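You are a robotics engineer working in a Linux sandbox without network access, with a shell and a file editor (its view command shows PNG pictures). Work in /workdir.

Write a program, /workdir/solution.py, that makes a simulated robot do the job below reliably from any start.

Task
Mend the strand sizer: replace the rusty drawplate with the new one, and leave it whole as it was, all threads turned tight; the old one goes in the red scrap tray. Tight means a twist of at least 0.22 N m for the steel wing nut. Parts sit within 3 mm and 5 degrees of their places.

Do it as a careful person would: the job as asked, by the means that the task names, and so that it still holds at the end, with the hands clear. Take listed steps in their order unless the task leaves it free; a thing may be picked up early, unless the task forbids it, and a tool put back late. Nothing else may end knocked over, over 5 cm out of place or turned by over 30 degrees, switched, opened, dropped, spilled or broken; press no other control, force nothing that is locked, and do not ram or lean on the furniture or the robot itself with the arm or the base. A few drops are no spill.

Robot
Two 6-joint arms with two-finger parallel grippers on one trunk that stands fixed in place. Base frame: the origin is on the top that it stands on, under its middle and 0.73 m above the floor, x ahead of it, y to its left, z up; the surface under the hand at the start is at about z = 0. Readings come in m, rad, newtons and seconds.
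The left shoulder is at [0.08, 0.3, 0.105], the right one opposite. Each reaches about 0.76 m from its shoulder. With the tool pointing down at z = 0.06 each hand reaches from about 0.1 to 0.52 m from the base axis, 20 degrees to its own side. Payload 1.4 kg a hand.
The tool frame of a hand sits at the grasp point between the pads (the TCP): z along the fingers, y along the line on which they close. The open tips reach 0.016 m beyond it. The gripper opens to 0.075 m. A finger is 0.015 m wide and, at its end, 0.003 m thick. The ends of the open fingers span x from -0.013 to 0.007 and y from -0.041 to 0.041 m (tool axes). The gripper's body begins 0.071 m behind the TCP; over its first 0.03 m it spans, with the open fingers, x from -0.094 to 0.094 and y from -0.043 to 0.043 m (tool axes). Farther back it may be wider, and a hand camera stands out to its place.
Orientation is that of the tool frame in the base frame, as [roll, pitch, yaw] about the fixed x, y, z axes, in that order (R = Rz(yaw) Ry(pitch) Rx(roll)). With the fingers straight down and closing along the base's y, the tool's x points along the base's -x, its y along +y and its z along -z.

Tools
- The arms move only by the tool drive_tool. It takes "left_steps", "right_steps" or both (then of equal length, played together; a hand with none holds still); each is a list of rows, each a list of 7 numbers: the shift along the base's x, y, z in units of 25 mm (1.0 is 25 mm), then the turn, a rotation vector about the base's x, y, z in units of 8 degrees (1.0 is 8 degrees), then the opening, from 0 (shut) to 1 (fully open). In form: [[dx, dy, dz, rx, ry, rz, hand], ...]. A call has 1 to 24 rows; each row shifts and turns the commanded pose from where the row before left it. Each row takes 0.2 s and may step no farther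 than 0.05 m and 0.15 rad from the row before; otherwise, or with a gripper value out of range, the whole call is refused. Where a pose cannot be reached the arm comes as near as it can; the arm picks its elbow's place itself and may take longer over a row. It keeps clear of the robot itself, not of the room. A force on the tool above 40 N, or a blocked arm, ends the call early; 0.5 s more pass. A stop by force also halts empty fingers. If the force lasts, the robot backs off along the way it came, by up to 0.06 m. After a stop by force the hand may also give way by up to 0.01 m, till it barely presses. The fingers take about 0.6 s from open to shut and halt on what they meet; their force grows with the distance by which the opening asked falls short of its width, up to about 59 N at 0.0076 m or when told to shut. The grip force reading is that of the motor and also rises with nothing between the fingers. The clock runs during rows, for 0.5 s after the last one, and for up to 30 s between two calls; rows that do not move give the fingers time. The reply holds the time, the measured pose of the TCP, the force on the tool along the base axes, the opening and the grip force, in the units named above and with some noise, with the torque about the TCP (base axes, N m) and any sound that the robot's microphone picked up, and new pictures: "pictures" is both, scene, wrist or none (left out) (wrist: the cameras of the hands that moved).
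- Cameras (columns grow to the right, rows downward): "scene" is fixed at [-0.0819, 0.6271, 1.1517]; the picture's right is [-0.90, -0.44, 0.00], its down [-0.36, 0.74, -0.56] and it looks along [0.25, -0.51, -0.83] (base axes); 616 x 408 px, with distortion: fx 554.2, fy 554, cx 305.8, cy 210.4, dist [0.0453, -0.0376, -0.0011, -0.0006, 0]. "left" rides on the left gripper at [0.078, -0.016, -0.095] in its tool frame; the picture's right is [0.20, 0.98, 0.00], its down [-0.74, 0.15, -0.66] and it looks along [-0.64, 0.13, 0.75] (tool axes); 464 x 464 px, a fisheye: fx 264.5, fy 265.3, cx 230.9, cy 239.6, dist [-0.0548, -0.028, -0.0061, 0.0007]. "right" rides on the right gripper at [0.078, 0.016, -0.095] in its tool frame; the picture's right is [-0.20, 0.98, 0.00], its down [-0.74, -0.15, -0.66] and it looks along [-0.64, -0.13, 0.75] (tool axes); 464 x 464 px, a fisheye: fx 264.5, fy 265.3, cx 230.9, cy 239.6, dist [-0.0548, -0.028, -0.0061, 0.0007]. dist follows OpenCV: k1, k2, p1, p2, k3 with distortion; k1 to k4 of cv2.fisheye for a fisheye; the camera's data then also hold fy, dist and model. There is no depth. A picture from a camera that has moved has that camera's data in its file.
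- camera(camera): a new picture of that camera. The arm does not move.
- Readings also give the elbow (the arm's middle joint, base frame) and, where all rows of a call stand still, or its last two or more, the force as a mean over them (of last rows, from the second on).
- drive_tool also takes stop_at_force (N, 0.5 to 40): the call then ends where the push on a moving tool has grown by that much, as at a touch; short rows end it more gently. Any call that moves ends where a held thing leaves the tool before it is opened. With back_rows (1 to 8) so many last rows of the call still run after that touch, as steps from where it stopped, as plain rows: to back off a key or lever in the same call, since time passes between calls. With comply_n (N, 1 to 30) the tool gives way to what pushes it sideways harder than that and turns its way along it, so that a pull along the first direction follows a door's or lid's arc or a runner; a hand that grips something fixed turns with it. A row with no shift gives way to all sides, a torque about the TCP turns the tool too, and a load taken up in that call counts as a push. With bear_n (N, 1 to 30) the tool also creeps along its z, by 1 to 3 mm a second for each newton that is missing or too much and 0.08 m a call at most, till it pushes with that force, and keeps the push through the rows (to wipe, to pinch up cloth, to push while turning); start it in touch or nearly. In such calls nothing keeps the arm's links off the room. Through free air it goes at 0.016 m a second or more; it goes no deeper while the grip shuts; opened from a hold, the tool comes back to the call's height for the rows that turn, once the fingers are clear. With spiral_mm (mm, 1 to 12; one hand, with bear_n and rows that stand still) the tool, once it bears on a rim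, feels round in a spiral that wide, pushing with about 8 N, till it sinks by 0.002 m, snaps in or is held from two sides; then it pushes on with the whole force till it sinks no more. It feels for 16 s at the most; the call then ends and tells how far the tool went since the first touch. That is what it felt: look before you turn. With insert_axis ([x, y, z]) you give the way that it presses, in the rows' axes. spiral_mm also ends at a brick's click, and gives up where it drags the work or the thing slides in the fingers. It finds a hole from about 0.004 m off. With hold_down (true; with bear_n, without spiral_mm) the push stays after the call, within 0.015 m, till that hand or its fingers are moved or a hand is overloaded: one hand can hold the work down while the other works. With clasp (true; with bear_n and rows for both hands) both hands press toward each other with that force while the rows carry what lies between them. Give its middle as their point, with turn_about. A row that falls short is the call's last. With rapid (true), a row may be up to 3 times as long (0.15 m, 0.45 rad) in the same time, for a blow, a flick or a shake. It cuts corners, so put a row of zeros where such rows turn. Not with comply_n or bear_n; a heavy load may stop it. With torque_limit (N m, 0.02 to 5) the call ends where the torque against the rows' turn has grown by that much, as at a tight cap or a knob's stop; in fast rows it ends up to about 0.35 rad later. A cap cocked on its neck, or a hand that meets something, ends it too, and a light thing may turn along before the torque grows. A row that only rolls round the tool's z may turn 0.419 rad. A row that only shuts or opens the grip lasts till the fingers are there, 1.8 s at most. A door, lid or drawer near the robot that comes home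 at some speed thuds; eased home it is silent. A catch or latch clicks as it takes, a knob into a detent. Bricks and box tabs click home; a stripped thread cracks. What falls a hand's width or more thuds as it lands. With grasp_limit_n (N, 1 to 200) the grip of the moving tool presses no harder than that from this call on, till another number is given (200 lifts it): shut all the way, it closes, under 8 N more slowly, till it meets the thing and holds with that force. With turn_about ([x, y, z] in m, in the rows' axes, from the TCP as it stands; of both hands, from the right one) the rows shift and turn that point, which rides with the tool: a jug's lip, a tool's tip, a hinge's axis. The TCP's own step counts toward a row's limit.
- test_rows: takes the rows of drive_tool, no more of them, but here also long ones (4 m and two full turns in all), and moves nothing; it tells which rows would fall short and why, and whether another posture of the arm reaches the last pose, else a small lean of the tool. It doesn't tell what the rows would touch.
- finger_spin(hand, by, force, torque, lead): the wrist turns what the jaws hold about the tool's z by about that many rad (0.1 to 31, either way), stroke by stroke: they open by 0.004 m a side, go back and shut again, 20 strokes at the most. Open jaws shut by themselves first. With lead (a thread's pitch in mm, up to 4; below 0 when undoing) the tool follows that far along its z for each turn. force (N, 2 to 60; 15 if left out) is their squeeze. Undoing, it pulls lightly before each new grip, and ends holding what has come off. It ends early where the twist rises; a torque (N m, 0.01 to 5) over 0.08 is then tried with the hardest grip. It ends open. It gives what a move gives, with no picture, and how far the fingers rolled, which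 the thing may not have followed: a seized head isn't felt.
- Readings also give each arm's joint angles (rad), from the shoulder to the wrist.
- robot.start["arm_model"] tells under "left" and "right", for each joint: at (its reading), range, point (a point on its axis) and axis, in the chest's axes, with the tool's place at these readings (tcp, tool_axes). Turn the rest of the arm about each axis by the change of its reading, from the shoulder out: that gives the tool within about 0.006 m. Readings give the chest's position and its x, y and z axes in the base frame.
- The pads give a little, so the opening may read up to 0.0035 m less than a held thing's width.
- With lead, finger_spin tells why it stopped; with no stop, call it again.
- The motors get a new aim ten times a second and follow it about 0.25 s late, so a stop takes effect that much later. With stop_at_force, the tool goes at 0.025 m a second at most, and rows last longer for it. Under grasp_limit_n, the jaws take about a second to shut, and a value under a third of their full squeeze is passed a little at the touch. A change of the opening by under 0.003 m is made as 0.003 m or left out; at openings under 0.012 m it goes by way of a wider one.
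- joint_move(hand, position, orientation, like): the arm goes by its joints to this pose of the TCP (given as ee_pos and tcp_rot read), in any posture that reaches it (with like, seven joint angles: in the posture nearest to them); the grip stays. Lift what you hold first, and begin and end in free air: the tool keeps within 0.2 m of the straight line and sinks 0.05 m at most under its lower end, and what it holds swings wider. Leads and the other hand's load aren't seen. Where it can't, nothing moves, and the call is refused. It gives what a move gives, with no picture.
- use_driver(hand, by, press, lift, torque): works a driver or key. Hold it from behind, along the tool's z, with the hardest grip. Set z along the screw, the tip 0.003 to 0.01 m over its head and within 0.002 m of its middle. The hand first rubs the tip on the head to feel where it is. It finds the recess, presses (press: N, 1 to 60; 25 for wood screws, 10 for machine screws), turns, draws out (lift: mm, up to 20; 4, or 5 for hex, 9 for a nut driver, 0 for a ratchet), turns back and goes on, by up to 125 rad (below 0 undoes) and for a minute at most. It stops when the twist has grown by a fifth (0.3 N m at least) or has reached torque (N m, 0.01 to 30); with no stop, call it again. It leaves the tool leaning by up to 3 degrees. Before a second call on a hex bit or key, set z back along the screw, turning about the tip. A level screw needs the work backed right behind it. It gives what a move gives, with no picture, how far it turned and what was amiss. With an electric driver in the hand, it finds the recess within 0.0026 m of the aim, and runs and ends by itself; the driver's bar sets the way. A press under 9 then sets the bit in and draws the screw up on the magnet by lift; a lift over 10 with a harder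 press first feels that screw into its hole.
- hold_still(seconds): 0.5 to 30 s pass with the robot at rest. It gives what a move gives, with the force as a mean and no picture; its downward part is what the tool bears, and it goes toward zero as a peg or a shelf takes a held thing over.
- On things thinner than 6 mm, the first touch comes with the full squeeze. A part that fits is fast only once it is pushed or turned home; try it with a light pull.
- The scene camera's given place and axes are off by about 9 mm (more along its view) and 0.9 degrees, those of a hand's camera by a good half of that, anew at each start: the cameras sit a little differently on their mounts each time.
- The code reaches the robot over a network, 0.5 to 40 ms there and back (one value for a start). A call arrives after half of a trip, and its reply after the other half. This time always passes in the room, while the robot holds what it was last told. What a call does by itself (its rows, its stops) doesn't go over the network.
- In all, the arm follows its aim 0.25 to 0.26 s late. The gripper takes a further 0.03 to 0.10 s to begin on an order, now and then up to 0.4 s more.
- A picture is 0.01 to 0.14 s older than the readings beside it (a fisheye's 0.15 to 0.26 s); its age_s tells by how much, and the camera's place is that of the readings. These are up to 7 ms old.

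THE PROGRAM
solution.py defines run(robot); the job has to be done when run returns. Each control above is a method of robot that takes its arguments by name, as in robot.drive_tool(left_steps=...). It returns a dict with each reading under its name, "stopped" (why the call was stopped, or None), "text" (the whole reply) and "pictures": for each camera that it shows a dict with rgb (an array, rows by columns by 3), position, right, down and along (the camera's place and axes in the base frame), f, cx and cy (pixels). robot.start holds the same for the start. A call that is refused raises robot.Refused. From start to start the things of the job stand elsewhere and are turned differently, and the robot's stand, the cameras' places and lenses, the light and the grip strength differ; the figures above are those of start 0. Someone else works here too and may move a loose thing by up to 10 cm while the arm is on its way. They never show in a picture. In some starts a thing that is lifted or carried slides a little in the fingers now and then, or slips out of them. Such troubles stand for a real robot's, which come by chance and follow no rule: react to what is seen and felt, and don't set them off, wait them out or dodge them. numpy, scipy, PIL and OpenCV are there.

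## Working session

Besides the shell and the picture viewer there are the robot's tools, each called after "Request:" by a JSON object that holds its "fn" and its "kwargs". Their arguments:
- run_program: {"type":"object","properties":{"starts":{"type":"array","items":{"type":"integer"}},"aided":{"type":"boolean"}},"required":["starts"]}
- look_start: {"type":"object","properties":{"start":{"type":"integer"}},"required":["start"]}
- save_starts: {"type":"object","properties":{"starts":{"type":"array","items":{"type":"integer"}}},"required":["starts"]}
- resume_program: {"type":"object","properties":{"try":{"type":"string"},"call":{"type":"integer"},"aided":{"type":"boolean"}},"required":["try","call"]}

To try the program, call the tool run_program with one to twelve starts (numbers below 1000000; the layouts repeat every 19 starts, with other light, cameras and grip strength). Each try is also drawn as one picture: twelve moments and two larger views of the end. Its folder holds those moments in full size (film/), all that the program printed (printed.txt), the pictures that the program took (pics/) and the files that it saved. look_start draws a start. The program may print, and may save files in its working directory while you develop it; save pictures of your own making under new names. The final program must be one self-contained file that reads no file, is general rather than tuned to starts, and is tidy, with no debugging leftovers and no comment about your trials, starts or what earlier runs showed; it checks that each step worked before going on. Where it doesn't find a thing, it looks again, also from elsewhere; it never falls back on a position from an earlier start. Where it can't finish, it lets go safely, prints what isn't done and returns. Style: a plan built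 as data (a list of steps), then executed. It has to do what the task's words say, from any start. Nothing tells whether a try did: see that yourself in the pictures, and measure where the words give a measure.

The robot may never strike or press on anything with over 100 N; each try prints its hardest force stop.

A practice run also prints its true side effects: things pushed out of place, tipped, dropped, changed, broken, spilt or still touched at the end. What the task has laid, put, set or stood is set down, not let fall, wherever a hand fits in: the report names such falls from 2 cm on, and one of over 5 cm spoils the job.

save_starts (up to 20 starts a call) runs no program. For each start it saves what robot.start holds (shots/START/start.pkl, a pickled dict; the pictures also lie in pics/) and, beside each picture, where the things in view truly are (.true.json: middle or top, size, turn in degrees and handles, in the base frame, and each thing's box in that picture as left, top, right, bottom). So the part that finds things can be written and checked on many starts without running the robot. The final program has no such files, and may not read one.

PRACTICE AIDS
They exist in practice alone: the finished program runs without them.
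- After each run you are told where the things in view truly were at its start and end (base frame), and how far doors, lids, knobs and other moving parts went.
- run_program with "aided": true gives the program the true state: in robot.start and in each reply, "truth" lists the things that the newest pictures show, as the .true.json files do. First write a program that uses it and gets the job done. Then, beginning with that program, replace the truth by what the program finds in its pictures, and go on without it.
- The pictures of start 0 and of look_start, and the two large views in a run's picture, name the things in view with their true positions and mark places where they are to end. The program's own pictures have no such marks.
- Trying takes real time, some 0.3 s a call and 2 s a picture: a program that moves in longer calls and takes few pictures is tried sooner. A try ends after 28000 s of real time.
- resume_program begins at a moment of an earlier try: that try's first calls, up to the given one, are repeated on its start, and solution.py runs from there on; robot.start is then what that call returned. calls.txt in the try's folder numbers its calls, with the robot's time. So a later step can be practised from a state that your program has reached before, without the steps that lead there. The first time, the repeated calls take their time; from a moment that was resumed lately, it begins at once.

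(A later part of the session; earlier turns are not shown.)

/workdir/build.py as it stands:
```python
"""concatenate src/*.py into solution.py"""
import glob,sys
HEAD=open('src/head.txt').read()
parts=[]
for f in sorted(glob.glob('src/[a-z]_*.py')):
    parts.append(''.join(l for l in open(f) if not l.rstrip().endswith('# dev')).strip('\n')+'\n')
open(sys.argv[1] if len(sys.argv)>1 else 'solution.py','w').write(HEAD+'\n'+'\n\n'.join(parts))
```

```bash
cd /workdir && ls && ls runs | tail -20 && wc -l src/* && diff -r src tmp/src_037 && echo same
```

```text
__pycache__
ba.py
brief.sh
build.py
dev.py
dev0.py
drops.py
dv.py
ed.py
exp.py
kin.py
pics
runs
shapes_dev.py
sheet.py
shots
show.sh
solution.py
src
start0
stats.py
t1.py
t2.py
t3.py
t4.py
tmp
vis0.py
037_start183
037_start184
037_start185
037_start186
037_start187
037_start188
037_start189
037_start190
038_start184
038_start190
038_start191
038_start192
038_start193
038_start194
038_start195
038_start196
038_start197
038_start198
038_start199
038_start200
      0 src/__pycache__
    102 src/a_geom.py
     74 src/b_solids.py
    240 src/c_view.py
    194 src/d_things.py
    272 src/e_arm.py
    376 src/f_bench.py
    850 src/g_job.py
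      5 src/head.txt
   2113 totalwc: src/__pycache__: Is a directory
```

```bash
cd /workdir && python3 build.py && cmp solution.py tmp/solution_037.py && echo rebuilt_same; cat brief.sh show.sh; cat tmp/stub.py; cat drops.py
```

```text
rebuilt_same
#!/bin/bash
./show.sh "$@" | grep "choose\|Trouble\|^ !\|identify\|LET\|==\|drag\|open_ways\|parking\|GAVE\|Error" | cut -c1-150
#!/bin/bash
# show.sh rundir [from-pattern [to-pattern]]
sed -n "/${2:-==}/,/${3:-^real}/p" runs/$1/out.txt | grep -v 'File\|\^\^\|~~~' | sed "s/[\"']stopped in row \([0-9]*\) [^:]*: the force on the tool changed.*/touch \1/; s/  */ /g; s/\[ /[/g; s/ \]/]/g" | cut -c1-190
import sys,os; sys.path.insert(0,'/workdir'); sys.path.insert(0,'/workdir/tmp')
import dev, drops
S={191:(7,),192:(7,),193:(7,),194:(6,9),195:(6,12),196:(5,11),197:(1,8),198:(2,10),199:(3,8),200:(7,)}
def run(robot):
    s=int(os.getcwd().split('start')[-1])
    dev.run_steps(robot,0,99,before=drops.hook({k:'drop' for k in S.get(s,())},s))
"""dev: let parts go in mid air or on their side, and let the plan recover"""
import dev
from dev import *
def hook(schedule,seed):
    """schedule: {step index: 'drop'|'tip'}"""
    rng=np.random.default_rng(seed)
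    def before(job,i):
        for a in job.arms: a.__dict__.pop('drive',None)
        for k in ('stance','set_down'): job.__dict__.pop(k,None)
        kind=schedule.get(i)
        if kind=='drop':
            for arm in job.arms:
                def drive(aims,grips=None,arm=arm,**k):
                    if arm.load and np.linalg.norm((aims[-1]-arm.aim)[:2,3])>.03:
                        for a in job.arms: a.__dict__.pop('drive',None)
                        row=int(rng.integers(1,max(2,len(aims)-1)));aims=aims[:row+1]+aims[row:row+1]*6
                        grips=[arm.grip]*row+[(arm.grasp.width+.012)/.075]*3+[0]*4
                        print('LET GO',arm.load.name,'row',row)
                    return Arm.drive(arm,aims,grips,**k)
                arm.drive=drive
        if kind=='tip':
            name=PLAN[i][1]
            def set_down(arm,place):
                del job.set_down
                part=arm.load;base=place@inv(arm.held);lean=(78 if name=='clamp bar' else 70)*DEG
                opts=[]
                for s in (-1,1):
                  for h in (.012,.02,.03,.045):
                    t=shifted(base,EZ*h)@pose(turn=rot(EX*s*lean));pts=swept([t],arm.gap+.02)
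                    if pts[:,2].min()>.002 and job.bench.clearance(pts,part)>.01 and arm.strain(t)<.01: opts.append((h,t));break
                if not opts: print('NO TIP');return Handler.set_down(job,arm,place)
                t=min(opts,key=lambda o:o[0])[1]
                print('TIP',name,t[2,3]);arm.move(shifted(t,EZ*.02),t);arm.load=None;arm.open(arm.grasp.width+.012,arm.grasp.width+.02)
                clear=shifted(arm.tool,t[:3,2]*(-.04,-.04,0)+EZ*.003);arm.move(clear,shifted(clear,EZ*.02),shifted(levelled(clear),EZ*.045));arm.load=part;arm.open(0,0)
            job.set_down=set_down
    return before
```

```bash
cd /workdir && ./brief.sh 038_start200 "== 7" | head -80; ls runs/038_start200 | head -30
```

```text
== 7 put_on new plate call 251 t=443.7 real 1556
 choose #251 t=443.7 new plate right [0. 0. 50.] w 3/24 makeshift 0.00 lean 0 roll 87
LET GO new plate row 1
 ! 267 ['heard: thud']
Trouble: the new plate has slipped out of the fingers
 identify #284 t=506.0 new plate near [-32.43 -224.04 0.] True merit 1.48 [-68.1 -225.51 1.88] tilt 82
 choose #284 t=506.0 new plate right [-15.5 38.18 27.5] w 55/75 makeshift 3.95 lean 8 roll 66
 ! 289 [touch 1
Trouble: the right arm was stopped: stopped in row 1 (right hand): the force on the tool changed by as much as was asked; the commanded pose now lies 
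 choose #291 t=528.0 new plate right [-15.5 38.14 27.5] w 55/75 makeshift 3.95 lean 8 roll 65
 ! 305 ['stopped in row 4 (right hand): the held thing left the tool; the commanded pose is now the meas']
Trouble: the new plate has slipped out of the fingers
 identify #322 t=571.2 new plate near [-37.01 -223.29 0.] True merit 1.63 [-70.28 -224.8 1.84] tilt 81
 choose #322 t=571.2 new plate right [-15.5 37.85 27.5] w 55/75 makeshift 3.95 lean 9 roll -114
Trouble: the fingers did not close on the new plate
 identify #351 t=628.6 new plate near [-38.29 -219.64 0.] True merit 1.55 [-70.7 -221.83 2.72] tilt 83
 choose #351 t=628.6 new plate right [-15.5 37.86 27.5] w 55/75 makeshift 3.95 lean 7 roll 62
 ! 357 ['stopped in row 1 (right hand): the force on the tool passed its limit at 47 N (the readings are']
Trouble: the right arm was stopped: stopped in row 1 (right hand): the force on the tool passed its limit at 47 N (the readings are from after the sto
 choose #359 t=652.1 new plate right [-15.5 37.83 27.5] w 55/64 makeshift 4.43 lean 7 roll 61
 ! 366 ['stopped in row 1 (right hand): the force on the tool passed its limit at 44 N (the readings are']
Trouble: the right arm was stopped: stopped in row 1 (right hand): the force on the tool passed its limit at 44 N (the readings are from after the sto
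 choose #368 t=661.5 new plate right [-15.5 37.84 27.5] w 55/75 makeshift 3.95 lean 7 roll 61
 ! 378 ['stopped in row 1 (right hand): the force on the tool passed its limit at 54 N (the readings are']
Trouble: the right arm was stopped: stopped in row 1 (right hand): the force on the tool passed its limit at 54 N (the readings are from after the sto
 choose #380 t=672.4 new plate right [-15.5 37.83 27.5] w 55/64 makeshift 4.43 lean 7 roll 61
 ! 390 ['stopped in row 1 (right hand): the force on the tool passed its limit at 54 N (the readings are']
Trouble: the right arm was stopped: stopped in row 1 (right hand): the force on the tool passed its limit at 54 N (the readings are from after the sto
 choose #392 t=683.2 new plate right [-15.5 37.85 27.5] w 55/75 makeshift 3.95 lean 7 roll 61
 ! 402 ['stopped in row 1 (right hand): the force on the tool passed its limit at 61 N (the readings are']
Trouble: the right arm was stopped: stopped in row 1 (right hand): the force on the tool passed its limit at 61 N (the readings are from after the sto
 choose #404 t=693.7 None
 open_ways #404 t=693.7 [[-35.0, 20.0], [-20.0, 35.0], [-40.0, 69.0], [-0.0, -120.0]]
 ! 412 [touch 4
 drag #414 t=713.0 tool [-79.42 -201.93 53.01] roll -62 lag [0.2 -0.6 -5.8] F [-1.11 0.69 -0.9] Tz 0.01 gap 0.0
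Trouble: no hand gets at the new plate
 identify #436 t=742.5 new plate near [-58.39 -203.88 0.] True merit 1.59 [-87.64 -209.24 -0.55] tilt 88
 choose #436 t=742.5 new plate left [-14.91 42.22 27.5] w 55/75 makeshift 4.10 lean 15 roll -16
 ! 441 ['left hand out of reach, approached as far as the arm can: row 4 (row 4: the arm would meet the ']
Trouble: the left arm would meet the robot
 choose #443 t=774.6 new plate right [-13.57 34.57 27.5] w 55/64 makeshift 4.13 lean 15 roll 60
 ! 461 ['stopped in row 3 (right hand): the held thing left the tool; the commanded pose is now the meas']
Trouble: the new plate has slipped out of the fingers
GAVE UP
calls.txt
ck1.pkl
ck2.pkl
ck3.pkl
ck4.pkl
ck5.pkl
ck6.pkl
ck7.pkl
end.pkl
film
film.png
log.pkl
out.txt
pics
printed.txt
solution.py
v0005.jpg
v0008.jpg
v0010.jpg
v0012.jpg
v0017.jpg
v0019.jpg
v0021.jpg
v0025.jpg
v0028.jpg
v0078.jpg
v0081.jpg
v0088.jpg
v0094.jpg
v0097.jpg
```

```bash
cd /workdir && cat src/g_job.py | sed -n 1,430p
```

```text
from f_bench import *  # dev


# ---------------------------------------------------------------- moving about

REST_HEIGHT, VIEW_HEIGHT, BERTH = 0.165, 0.185, 9 * MM
MEETING = (0.24, 0, 0.195)  # where the two hands meet, in the robot's frame


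def swept(tools, gap, load=None, held=None):
    """Points all over a hand and its load, at each of these tool poses."""
    points = np.vstack([hand_points(gap)] + ([carry(held, load.points)] if load else []))
    return np.vstack([carry(tool, points) for tool in tools])


class Mover:
    """Takes the hands about the bench, one at a time, and looks for things."""

    def __init__(self, robot):
        self.robot, self.bench = robot, Bench()
        self.arms = [Arm(robot, side) for side in ("left", "right")]

    def nearest(self, at):
        return min(self.arms, key=lambda arm: arm.polar(pose(at))[1])

    def travel(self, arm, goal):
        for other in self.arms:
            if other is not arm:
                self.rest(other)
        self.go(arm, goal)

    def crowding(self, arm, tools):
        """By how much, in sum, the hand and its load come too close to the bench and its things at these poses."""
        points = swept(tools, arm.gap, arm.load, arm.held)
        return (BERTH - np.minimum(self.bench.clearances(points, arm.load), points[:, 2])).clip(0).sum()

    def route(self, arm, goal):
        """The lowest level way round the shoulder to above a pose that is not crowded, or else the least crowded."""
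        start, best, least = arm.tool, None, np.inf
        ends, lowest = (arm.polar(start), arm.polar(goal)), max(start[2, 3], goal[2, 3])
        way, turn = np.linalg.norm((goal - start)[:2, 3]), np.linalg.norm((ends[1] - ends[0])[2:])
        stations = np.linspace(*ends, 3 + 2 * int(max(way / 0.022, turn / 0.3)))
        bow = np.outer(np.sin(np.linspace(0, np.pi, len(stations))), (0, 1, 0, 0, 0))
        for outward, height in product((0, -0.08, 0.05), np.arange(lowest, max(lowest + MM, 0.196), 0.006)):
            path = [arm.at_polar(height, *station) for station in stations + outward * bow]
            if self.crowding(arm, path) < 0.9 * least:
                with suppress(Trouble):
                    path = [arm.eased(tool)[0] for tool in path]
                    if (crowding := self.crowding(arm, path)) < 0.9 * least:
                        best, least = path, crowding
            if not least:
                break
        return best, least

    def go(self, arm, goal):
        """Go up, round the shoulder and down to a pose."""
        path, arm.resting = self.route(arm, goal)[0], False
        if path is None:
            raise Trouble(f"the {arm.side} arm finds no way")
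        legs = [path[:1]] if path[0][2, 3] > arm.tool[2, 3] + 4 * MM else []
        legs += [path[2::2], [goal]] if path[0][2, 3] > goal[2, 3] + 4 * MM else [[*path[2:-1:2], goal]]
        for leg in legs:
            arm.unhindered(arm.move(*leg, stride=0.028 if arm.load else 0.035))
        arm.arrive()

    def rest(self, arm):
        if not arm.resting:
            self.go(arm, arm.drawn_in(REST_HEIGHT, -10 * DEG, 0))
            arm.resting = True

    def withdraw(self):
        for arm in self.arms:
            self.rest(arm)

    def scene_view(self):
        self.withdraw()
        view = View(self.robot.camera(camera="scene")["pictures"]["scene"])
        view.pose = self.arms[0].stand @ view.read
        return view

    def sweep(self, arm, azimuth=45):
        """Pictures from a raised hand, from the robot's middle round to the hand's own side."""
        for roll in (45, -25, -90):
            self.travel(arm, arm.drawn_in(VIEW_HEIGHT, azimuth * DEG, roll * DEG))
            yield self.bench.look(arm)

    def close_views(self, at, size):
        """Pictures of something of this size at a point, from close by and from three sides."""
        arm, views = self.nearest(at), []
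        azimuth, radius = arm.polar(pose(at))[:2]
        heights = np.arange(min(at[2] + 0.045 + size / 2, REST_HEIGHT), 0.2, 0.01)
        for roll in (-60, 0, 60):
            for back, height in product((0, 0.05, 0.1), heights):
                tool = arm.at_polar(height, azimuth, np.clip(radius - back, 0.14, 0.45), roll * DEG) @ pose(EX * -0.02)
                if arm.strain(tool) < 0.5 and self.bench.clearance(swept(arm.eased(tool)[:1], 0.075)) > 15 * MM:
                    with suppress(OutOfReach):
                        self.travel(arm, tool)
                        if arm.grip < 1 and not arm.load:
                            arm.open(0.075)
                        views.append(self.bench.look(arm))
                        break
        return views

    def views(self):
        """Pictures of the whole bench, from one place after another."""
        yield self.scene_view()
        for azimuth, arm in product((5, 30), self.arms[::-1]):
            yield from self.sweep(arm, azimuth)

    def find(self, thing, views):
        """Find the tray or the rack in these pictures, or else anywhere on the bench."""
        if not (self.bench.find(views, thing) or any(self.bench.find([view], thing) for view in self.views())):
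            raise Trouble(f"the {thing.name} is nowhere to be seen")

    def find_sizer(self):
        bench = self.bench
        for view in self.views():
            fit = spot(view, bench.landmark()[0], "green", 94 * MM, bench.parts["clamp bar"].size[:2], least=0.4)
            if fit:
                eye, seen = view.pose[:3, 3], fit.found[:3, 3]
                sizer = pose(eye + (seen - eye) * eye[2] / (eye[2] - seen[2]), upright(fit.found))
                for arm in self.arms:
                    arm.anchor(sizer, on_top(20 * MM, 2 * DEG, 2 * MM))
                bench.sizer.place, bench.robot.place = pose(), inv(sizer)
                view.pose = inv(sizer) @ view.pose
                bench.bare |= plain_cells(view)[0]
                return
        raise Trouble("the sizer is nowhere to be seen")

    def survey(self):
        """Find the sizer, the tray, the rack with the new plate, and the bench's bare places."""
        bench = self.bench
        if bench.sizer.place is None:
            for arm in self.arms:
                bench.know_fingers(arm, View(self.robot.start["pictures"][arm.side]))
            self.find_sizer()
        views = [view for arm in self.arms for view in self.sweep(arm)]
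        bench.robot.place = motion(np.mean([arm.state[arm.STAND] for arm in self.arms], axis=0)) @ self.arms[0].stand
        bench.find_leaflet(views)
        for thing in (bench.rack, bench.tray):
            self.find(thing, views)

    def within_reach(self, at):
        ahead = carry(inv(self.bench.robot.place), at)[0]
        return ahead > -0.06 and 0.11 < self.nearest(at).polar(pose(at))[1] < 0.56

    def tours(self, part):
        """Sets of pictures that between them show all places where a part may have got to."""
        yield self.close_views(np.r_[part.last_known[:2], 0.06], part.size.max())
        for arm in sorted(self.arms, key=lambda arm: arm is not self.nearest(part.last_known)):
            yield list(self.sweep(arm))
        for at in box((0, 0.1), both(0.09), [0.11]):
            yield self.close_views(np.array(at), part.size.max())
        yield [self.scene_view()]

    def in_seat(self, part, seat, play):
        """Whether a part has fallen into a seat close to where it was lost, or has got caught there."""
        if np.linalg.norm((part.last_known - seat[:3, 3])[:2]) > 0.04:
            return False
        views = self.close_views(carry(seat, part.middle), part.size.max())
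        if part.thin:
            return any(self.bench.seated(view, part, seat, play) for view in views)
        yaws = range(0, 180, 12) if part.pieces is NUT else [0]
        return self.bench.identify(views, part, [seat @ spin(yaw * DEG) for yaw in yaws])

    def seek(self, part):
        """Find a part that has slipped or was moved. It may be in its seat, or lie anywhere and anyhow."""
        bench, size, tried = self.bench, part.size.max(), []
        seats = [(part.seat, 0.5 * MM)] + [(bench.rack.place @ RACKED, 6 * MM)] * (part is bench.new)
        if any(self.in_seat(part, seat, play) for seat, play in seats):
            return
        for views in self.tours(part):
            oddities = [(area / (0.1 + np.linalg.norm((at - part.last_known)[:2])), at) for view in views
                        for area, at in bench.oddities(view, part)
                        if area > size * part.size[2] / 8 and self.within_reach(at)]
            for _, at in sorted(oddities, key=lambda oddity: -oddity[0])[:4]:
                if all(np.linalg.norm((at - other)[:2]) > 0.2 * size + 5 * MM for other in tried):
                    tried.append(at)
                    close = self.close_views(at, size)
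                    spots = [spot for view in close for _, spot in bench.oddities(view, part)]
                    spots = [spot for spot in spots if np.linalg.norm((spot - at)[:2]) < 0.5 * size + 0.015]
                    if spots and bench.identify(close, part, bench.guesses(part, np.median(spots, axis=0))):
                        return
        raise Trouble(f"the {part.name} is nowhere to be seen")


# ---------------------------------------------------------------- taking and placing parts

class Handler(Mover):
    """Takes parts, and sets them down on the bench or into their places."""

    def holder(self, part):
        return next((arm for arm in self.arms if arm.load is part), None)

    def choose(self, part, *places):
        """The arm and the grasp that serve best to take a part and to bring it to these places, or None."""
        bench, charted, floor = self.bench, self.bench.charted(), part.lowest(part.place) - 0.3 * MM
        # These two are modelled too large, so a slight overlap with them is only a drawback.
        rough = [thing for thing in (bench.robot, bench.leaflet) if thing.place is not None]

        def cost(arm, grasp, place):
            first = place @ grasp.tool
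            roll, points = abs(arm.polar(first)[2]), swept([first], grasp.opening)
            if first[2, 2] > -0.72 or roll > MOST_ROLL - 5 * DEG or points[:, 2].min() < floor:
                return np.inf
            room = bench.clearance(points + EZ * 2 * MM, part, *rough)
            loose = np.min([thing.distance(points) for thing in rough], axis=0)
            if room < 0.5 * MM or (loose == 0).mean() > 0.1:
                return np.inf
            room, strain = min(room, loose.min()), arm.strain(first)
            if part.round and strain > 4 * DEG and not (grasp.makeshift or part.mounted):
                return np.inf
            tools = [place @ grasp.tool for place in places]
            if part.round or grasp.makeshift:
                tools = [arm.at_polar(tool[2, 3], *arm.polar(tool)[:2]) for tool in tools]
            onward = sum(4 * arm.strain(tool) + 0.3 * arm.polar(tool)[1] for tool in tools)
            if grasp.makeshift:
                left = tipping(self.stance(part, grasp, inv(grasp.tool)))
                onward = min(onward, 1) + grasp.makeshift + 3 * max(0, left - 30 * DEG) * (not part.thin)
                onward += 2 * (part is bench.new and not self.passable(arm, part, grasp))
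            return (4 * strain + 0.3 * arm.polar(first)[1] + onward + self.stretched(arm, part)
                    + 0.01 * roll + slant(first) + 3 * abs(grasp.tool[1, 3])
                    + 20 * max(0, 12 * MM - room) + 200 * max(0, 3 * MM - room) + 30 * (loose == 0).mean()
                    + sum(0.5 * (apart(tool, first, 0.05) < 0.01) for tool in part.tried)
                    + (not part.mounted) * (1 - at_cells(charted, points[points[:, 2] < first[2, 3] + 0.11]).mean()))

        least, best = np.inf, None
        makeshifts = [] if part.mounted else sorted(part.makeshifts(), key=lambda grasp: grasp.makeshift)
        for grasp in part.grasps + makeshifts:
            turns = [0] if part.round or part.mounted or grasp.makeshift else [0, np.pi]
            for arm, turn in product(self.arms, turns) if grasp.makeshift < least else ():
                value = cost(arm, grasp, part.place @ spin(turn)) + (3 if part is bench.new else 0.3) * turn
                if value < least:
                    least, best = value, (arm, grasp, part.place @ spin(turn))
        if best is None:
            return None
        arm, grasp, part.place = best
        return arm, grasp

    def stretched(self, arm, part):
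        """Whether an arm would have to lean over a nut's or collar's stud, which is closer to the other one."""
        over = arm.at_polar(part.entry + 0.02, *arm.polar(part.home)[:2])
        return part.round and arm is not self.nearest(part.home[:3, 3]) and arm.strain(over) > 3 * DEG

    def open_ways(self, part, place):
        """The shifts that bring a part ever farther from the things near it and well within reach, the best first."""
        bench, options = self.bench, []
        points = carry(place, part.points) * (1, 1, 0) + EZ * 3 * MM
        for far, yaw in product((0.04, 0.08, 0.12), range(0, 360, 30)):
            way = carry(spin(yaw * DEG), EX * far)
            crowding = [(0.025 - bench.clearances(points + by)).clip(0).mean() for by in np.linspace(0 * way, way, 5)]
            end = points.mean(0) + way
            radius, ahead = self.nearest(end).polar(pose(end))[1], carry(inv(bench.robot.place), end)[0]
            outlying = max(0, abs(radius - 0.3) - 0.12, 0.09 - ahead)
            if (np.diff(crowding) < 2 * MM).all():
                options.append((crowding[-1] + 0.05 * far + 0.2 * outlying, way))
        return [way for _, way in sorted(options, key=lambda option: option[0])]

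    def drag(self, part):
        """Press the shut fingertips on a part that lies too close to something, and draw it out onto open bench.
        Nothing is dragged that stands on its edge, or with which the tray would come along."""
        place, arm = self.bench.forget(part), self.nearest(part.last_known)
        if part.thin and slant(place) < 45 * DEG or self.bench.tray.distance(part.last_known * (1, 1, 0)) < MM:
            return
        ways = self.open_ways(part, place)[:6]
        for way, aside, lean, roll in product(ways, (0, -0.3, 0.3), (0, 20, 35), (0, -50, 50, -100, 100)):
            plumb = part.middle + EY * aside * part.size[1] + np.outer(np.arange(-20, 60) * MM, place[2, :3])
            top = carry(place, plumb[np.flatnonzero(part.shape.holds(plumb)).max(initial=20)])
            tool = downward(top, arm.azimuth(top) + roll * DEG, lean * DEG, heading(-way)) @ pose(EZ * -TIP)
            tools = [shifted(tool, by) for by in (EZ * 0.04, EZ * 3 * MM, EZ * 3 * MM + way / 2, EZ * 3 * MM + way)]
            untried = all(apart(tools[-1], tried, 0) > 0.035 for tried in part.tried)
            if untried and self.bench.clearance(swept(tools, 0)) > 3 * MM and max(map(arm.strain, tools)) < DEG:
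                part.tried.append(tools[-1])
                arm.open(0)
                self.travel(arm, tools[0])
                self.bench.look(arm)
                arm.settle(tools[0], 2 * MM)
                if self.lower(arm, tool, 8 * MM) > -6 * MM:
                    part.last_place = shifted(place, 0.7 * way)
                    end = shifted(arm.tool, way + unit(way) * 0.01)
                    arm.drive([arm.aim] * 6 + arm.way(arm.aim, [end], 4 * MM), bear_n=6)
                arm.move(shifted(arm.tool, EZ * 0.04), stride=0.015)
                return

    @staticmethod
    def beyond(part, place, tool, way):
        """The shift this way that takes the fingertips from round a part to just clear of it and of its stud."""
        points = carry(place, part.shape.corners)
        if part.round and place[2, 3] > POST_TOP:
            points = np.vstack([points, [*place[:2, 3], STUD_TOP]])
        return way * (((points - tool[:3, 3]) @ way).max() + TIP + 10 * MM)

    def above(self, part, place, tool):
        return self.beyond(part, place, tool, unit(EZ - tool[:3, 1] * tool[2, 1]))

    def way_out(self, part, place, tool):
        """The poses by which the hand leaves a part. A finger under it goes out level, so as not to lift it."""
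        if abs(tool[2, 1]) < 0.5:
            return [shifted(tool, self.above(part, place, tool))]
        clear = shifted(tool, self.beyond(part, place, tool, unit(tool[:3, 2] * (-1, -1, 0))) + EZ * MM)
        return [clear, shifted(clear, EZ * 0.02), shifted(levelled(clear), EZ * 0.045)]

    def reach_for(self, arm, part, grasp):
        """Bring the open fingers round a part, steering by pictures."""
        rise = self.above(part, part.place, part.place @ grasp.tool)
        self.travel(arm, shifted(part.place @ grasp.tool, rise))
        arm.open(grasp.opening)
        self.watch(arm, part)
        arm.settle(shifted(part.place @ grasp.tool, rise), 2 * MM)
        arm.unhindered(arm.creep(shifted(part.place @ grasp.tool, unit(rise) * 2 * MM), 12 * MM, stop_at_force=25))
        self.watch(arm, part, strict=not grasp.makeshift)
        arm.settle(part.place @ grasp.tool, MM)

    def watch(self, arm, part, strict=True):
        """Take a picture, and see where exactly a loose part is."""
        view = self.bench.look(arm)
        if not (part.mounted or self.bench.follow(view, part)) and strict:
            self.bench.forget(part)
            raise Trouble(f"the {part.name} is not where it was")

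    @staticmethod
    def grip(arm, part, grasp):
        arm.open(grasp.width + 4 * MM, max(grasp.width - 9 * MM, 0), grasp_limit_n=200)
        if not max(-4.5 * MM, 0.7 * MM - grasp.width) < arm.gap - grasp.width < 2 * MM:
            raise Trouble(f"the fingers did not close on the {part.name}")

    def lift(self, arm, part, grasp, place):
        """Draw a gripped part straight up from a place till it is free, and see how it has come along."""
        arm.load, arm.grasp, arm.held = part, grasp, inv(arm.tool) @ place
        if part.thin:
            self.bench.look(arm, just_gripped=True)
        self.draw_up(arm)
        self.bench.look(arm)

    @staticmethod
    def draw_up(arm):
        part, place = arm.load, arm.tool @ arm.held
        threaded = np.linalg.norm((place - part.home)[:2, 3]) < 0.01
        rise = part.entry + 10 * MM - place[2, 3] if threaded else min(0.026, REST_HEIGHT - arm.tool[2, 3])
        if rise > 2 * MM:
            arm.unhindered(arm.creep(shifted(arm.tool, EZ * rise), 8 * MM, stop_at_force=30))

    def pick(self, part, *places):
        """The arm that holds a part, after picking it up if none does."""
        if not self.holder(part):
            if (choice := self.choose(part, *places)) is None:
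                self.drag(part)
                raise Trouble(f"no hand gets at the {part.name}")
            arm, grasp = choice
            part.tried.append(part.place @ grasp.tool)
            self.reach_for(arm, part, grasp)
            place = self.bench.forget(part)
            self.grip(arm, part, grasp)
            self.lift(arm, part, grasp, place)
            part.tried = []
        return self.holder(part)

    def take(self, part, *places):
        """The arm that holds a part properly. One that lies awkwardly or far off is first set up near its home."""
        for _ in range(3):
            arm = self.pick(part, *places)
            if not (arm.grasp.makeshift or self.stretched(arm, part)):
                return arm
            if part.thin and self.passable(arm, part, arm.grasp):
                self.square_up(self.hand_over(arm))
            else:
                self.park(arm)
        raise Trouble(f"no hand takes the {part.name} properly")

    @staticmethod
    def passable(arm, plate, grasp):
        """Whether a plate, held by its edges, sticks out on the camera's side, and with that end which belongs on
        the other hand's side of the sizer."""
        return carry(inv(grasp.tool), plate.middle)[0] > 30 * MM and grasp.tool[1, 0] * np.sign(arm.shoulder[1]) < -0.93

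    def hand_over(self, giver):
        """Pass a plate that is held by its edges to the other hand, which takes it by its faces."""
        part, shown, (taker,) = giver.load, copy(giver.load), set(self.arms) - {giver}
        inward = (90 if giver.side == "right" else -90) * DEG
        self.travel(giver, self.bench.robot.place @ downward(MEETING, 0, 45 * DEG, inward))
        self.bench.look(giver)
        grasp = min((grasp for grasp in part.grasps if grasp.tool[1, 3] * giver.held[0, 1] > 0),
                    key=lambda grasp: 4 * taker.strain(self.freed(part, 10 * MM) @ grasp.tool) + slant(grasp.tool))
        shown.place = giver.tool @ giver.held
        if shown.place[2, 2] < 0:
            shown.place = shown.place @ pose(2 * part.middle, rot(EY * np.pi))
        try:
            self.go(taker, shown.place @ grasp.tool @ pose(EZ * -0.04))
            taker.open(grasp.opening)
            for back in (32 * MM, 0):
                view = self.bench.look(taker)
                view.blinds.append((fingers(giver.gap), inv(view.pose) @ giver.tool))
                self.bench.follow(view, shown)
                taker.settle(shown.place @ grasp.tool @ pose(EZ * -back), MM)
            self.grip(taker, part, grasp)
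            giver.load, taker.load, taker.grasp, taker.held = None, part, grasp, inv(taker.tool) @ shown.place
        finally:
            for arm in (taker, giver):
                if not (arm.load or arm.resting):
                    arm.open(arm.gap + 5 * MM, arm.gap + 12 * MM)
                    arm.move(arm.tool @ pose(EZ * -0.05), stride=0.015)
                    self.rest(arm)
        self.bench.look(taker, just_gripped=True)
        return taker

    @staticmethod
    def lower(arm, tool, beyond=5 * MM):
        """Go down to a pose and a little beyond, till the load bears. Tells how far above the pose that was."""
        near, stopped = shifted(tool, EZ * 5 * MM), None
        if arm.tool[2, 3] > near[2, 3] + 3 * MM:
            stopped = arm.creep(near, 8 * MM, stop_at_force=18)
        stopped = stopped or arm.creep(shifted(tool, -EZ * beyond), 2 * MM, stop_at_force=8)
        if stopped and "force" not in stopped:
            arm.unhindered(stopped)
        return arm.tool[2, 3] - tool[2, 3]

    def release(self, arm, place):
        """Let go of a load that comes to rest at this place, and draw the fingers clear of it."""
        part, grasp = arm.load, arm.grasp
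        arm.relax()
        way = self.way_out(part, arm.tool @ arm.held, arm.tool)
        arm.load, part.place = None, place
        if len(way) > 1:
            arm.open(grasp.width + 6 * MM)
        else:
            arm.open(grasp.width + 4 * MM, grasp.opening)
        arm.unhindered(arm.move(*way, stride=0.015))

    def lay_down(self, arm, toward, floor=0.0):
        """Let go of a plate. One that stands on its edge sinks flat, leaning on a finger all the way."""
```

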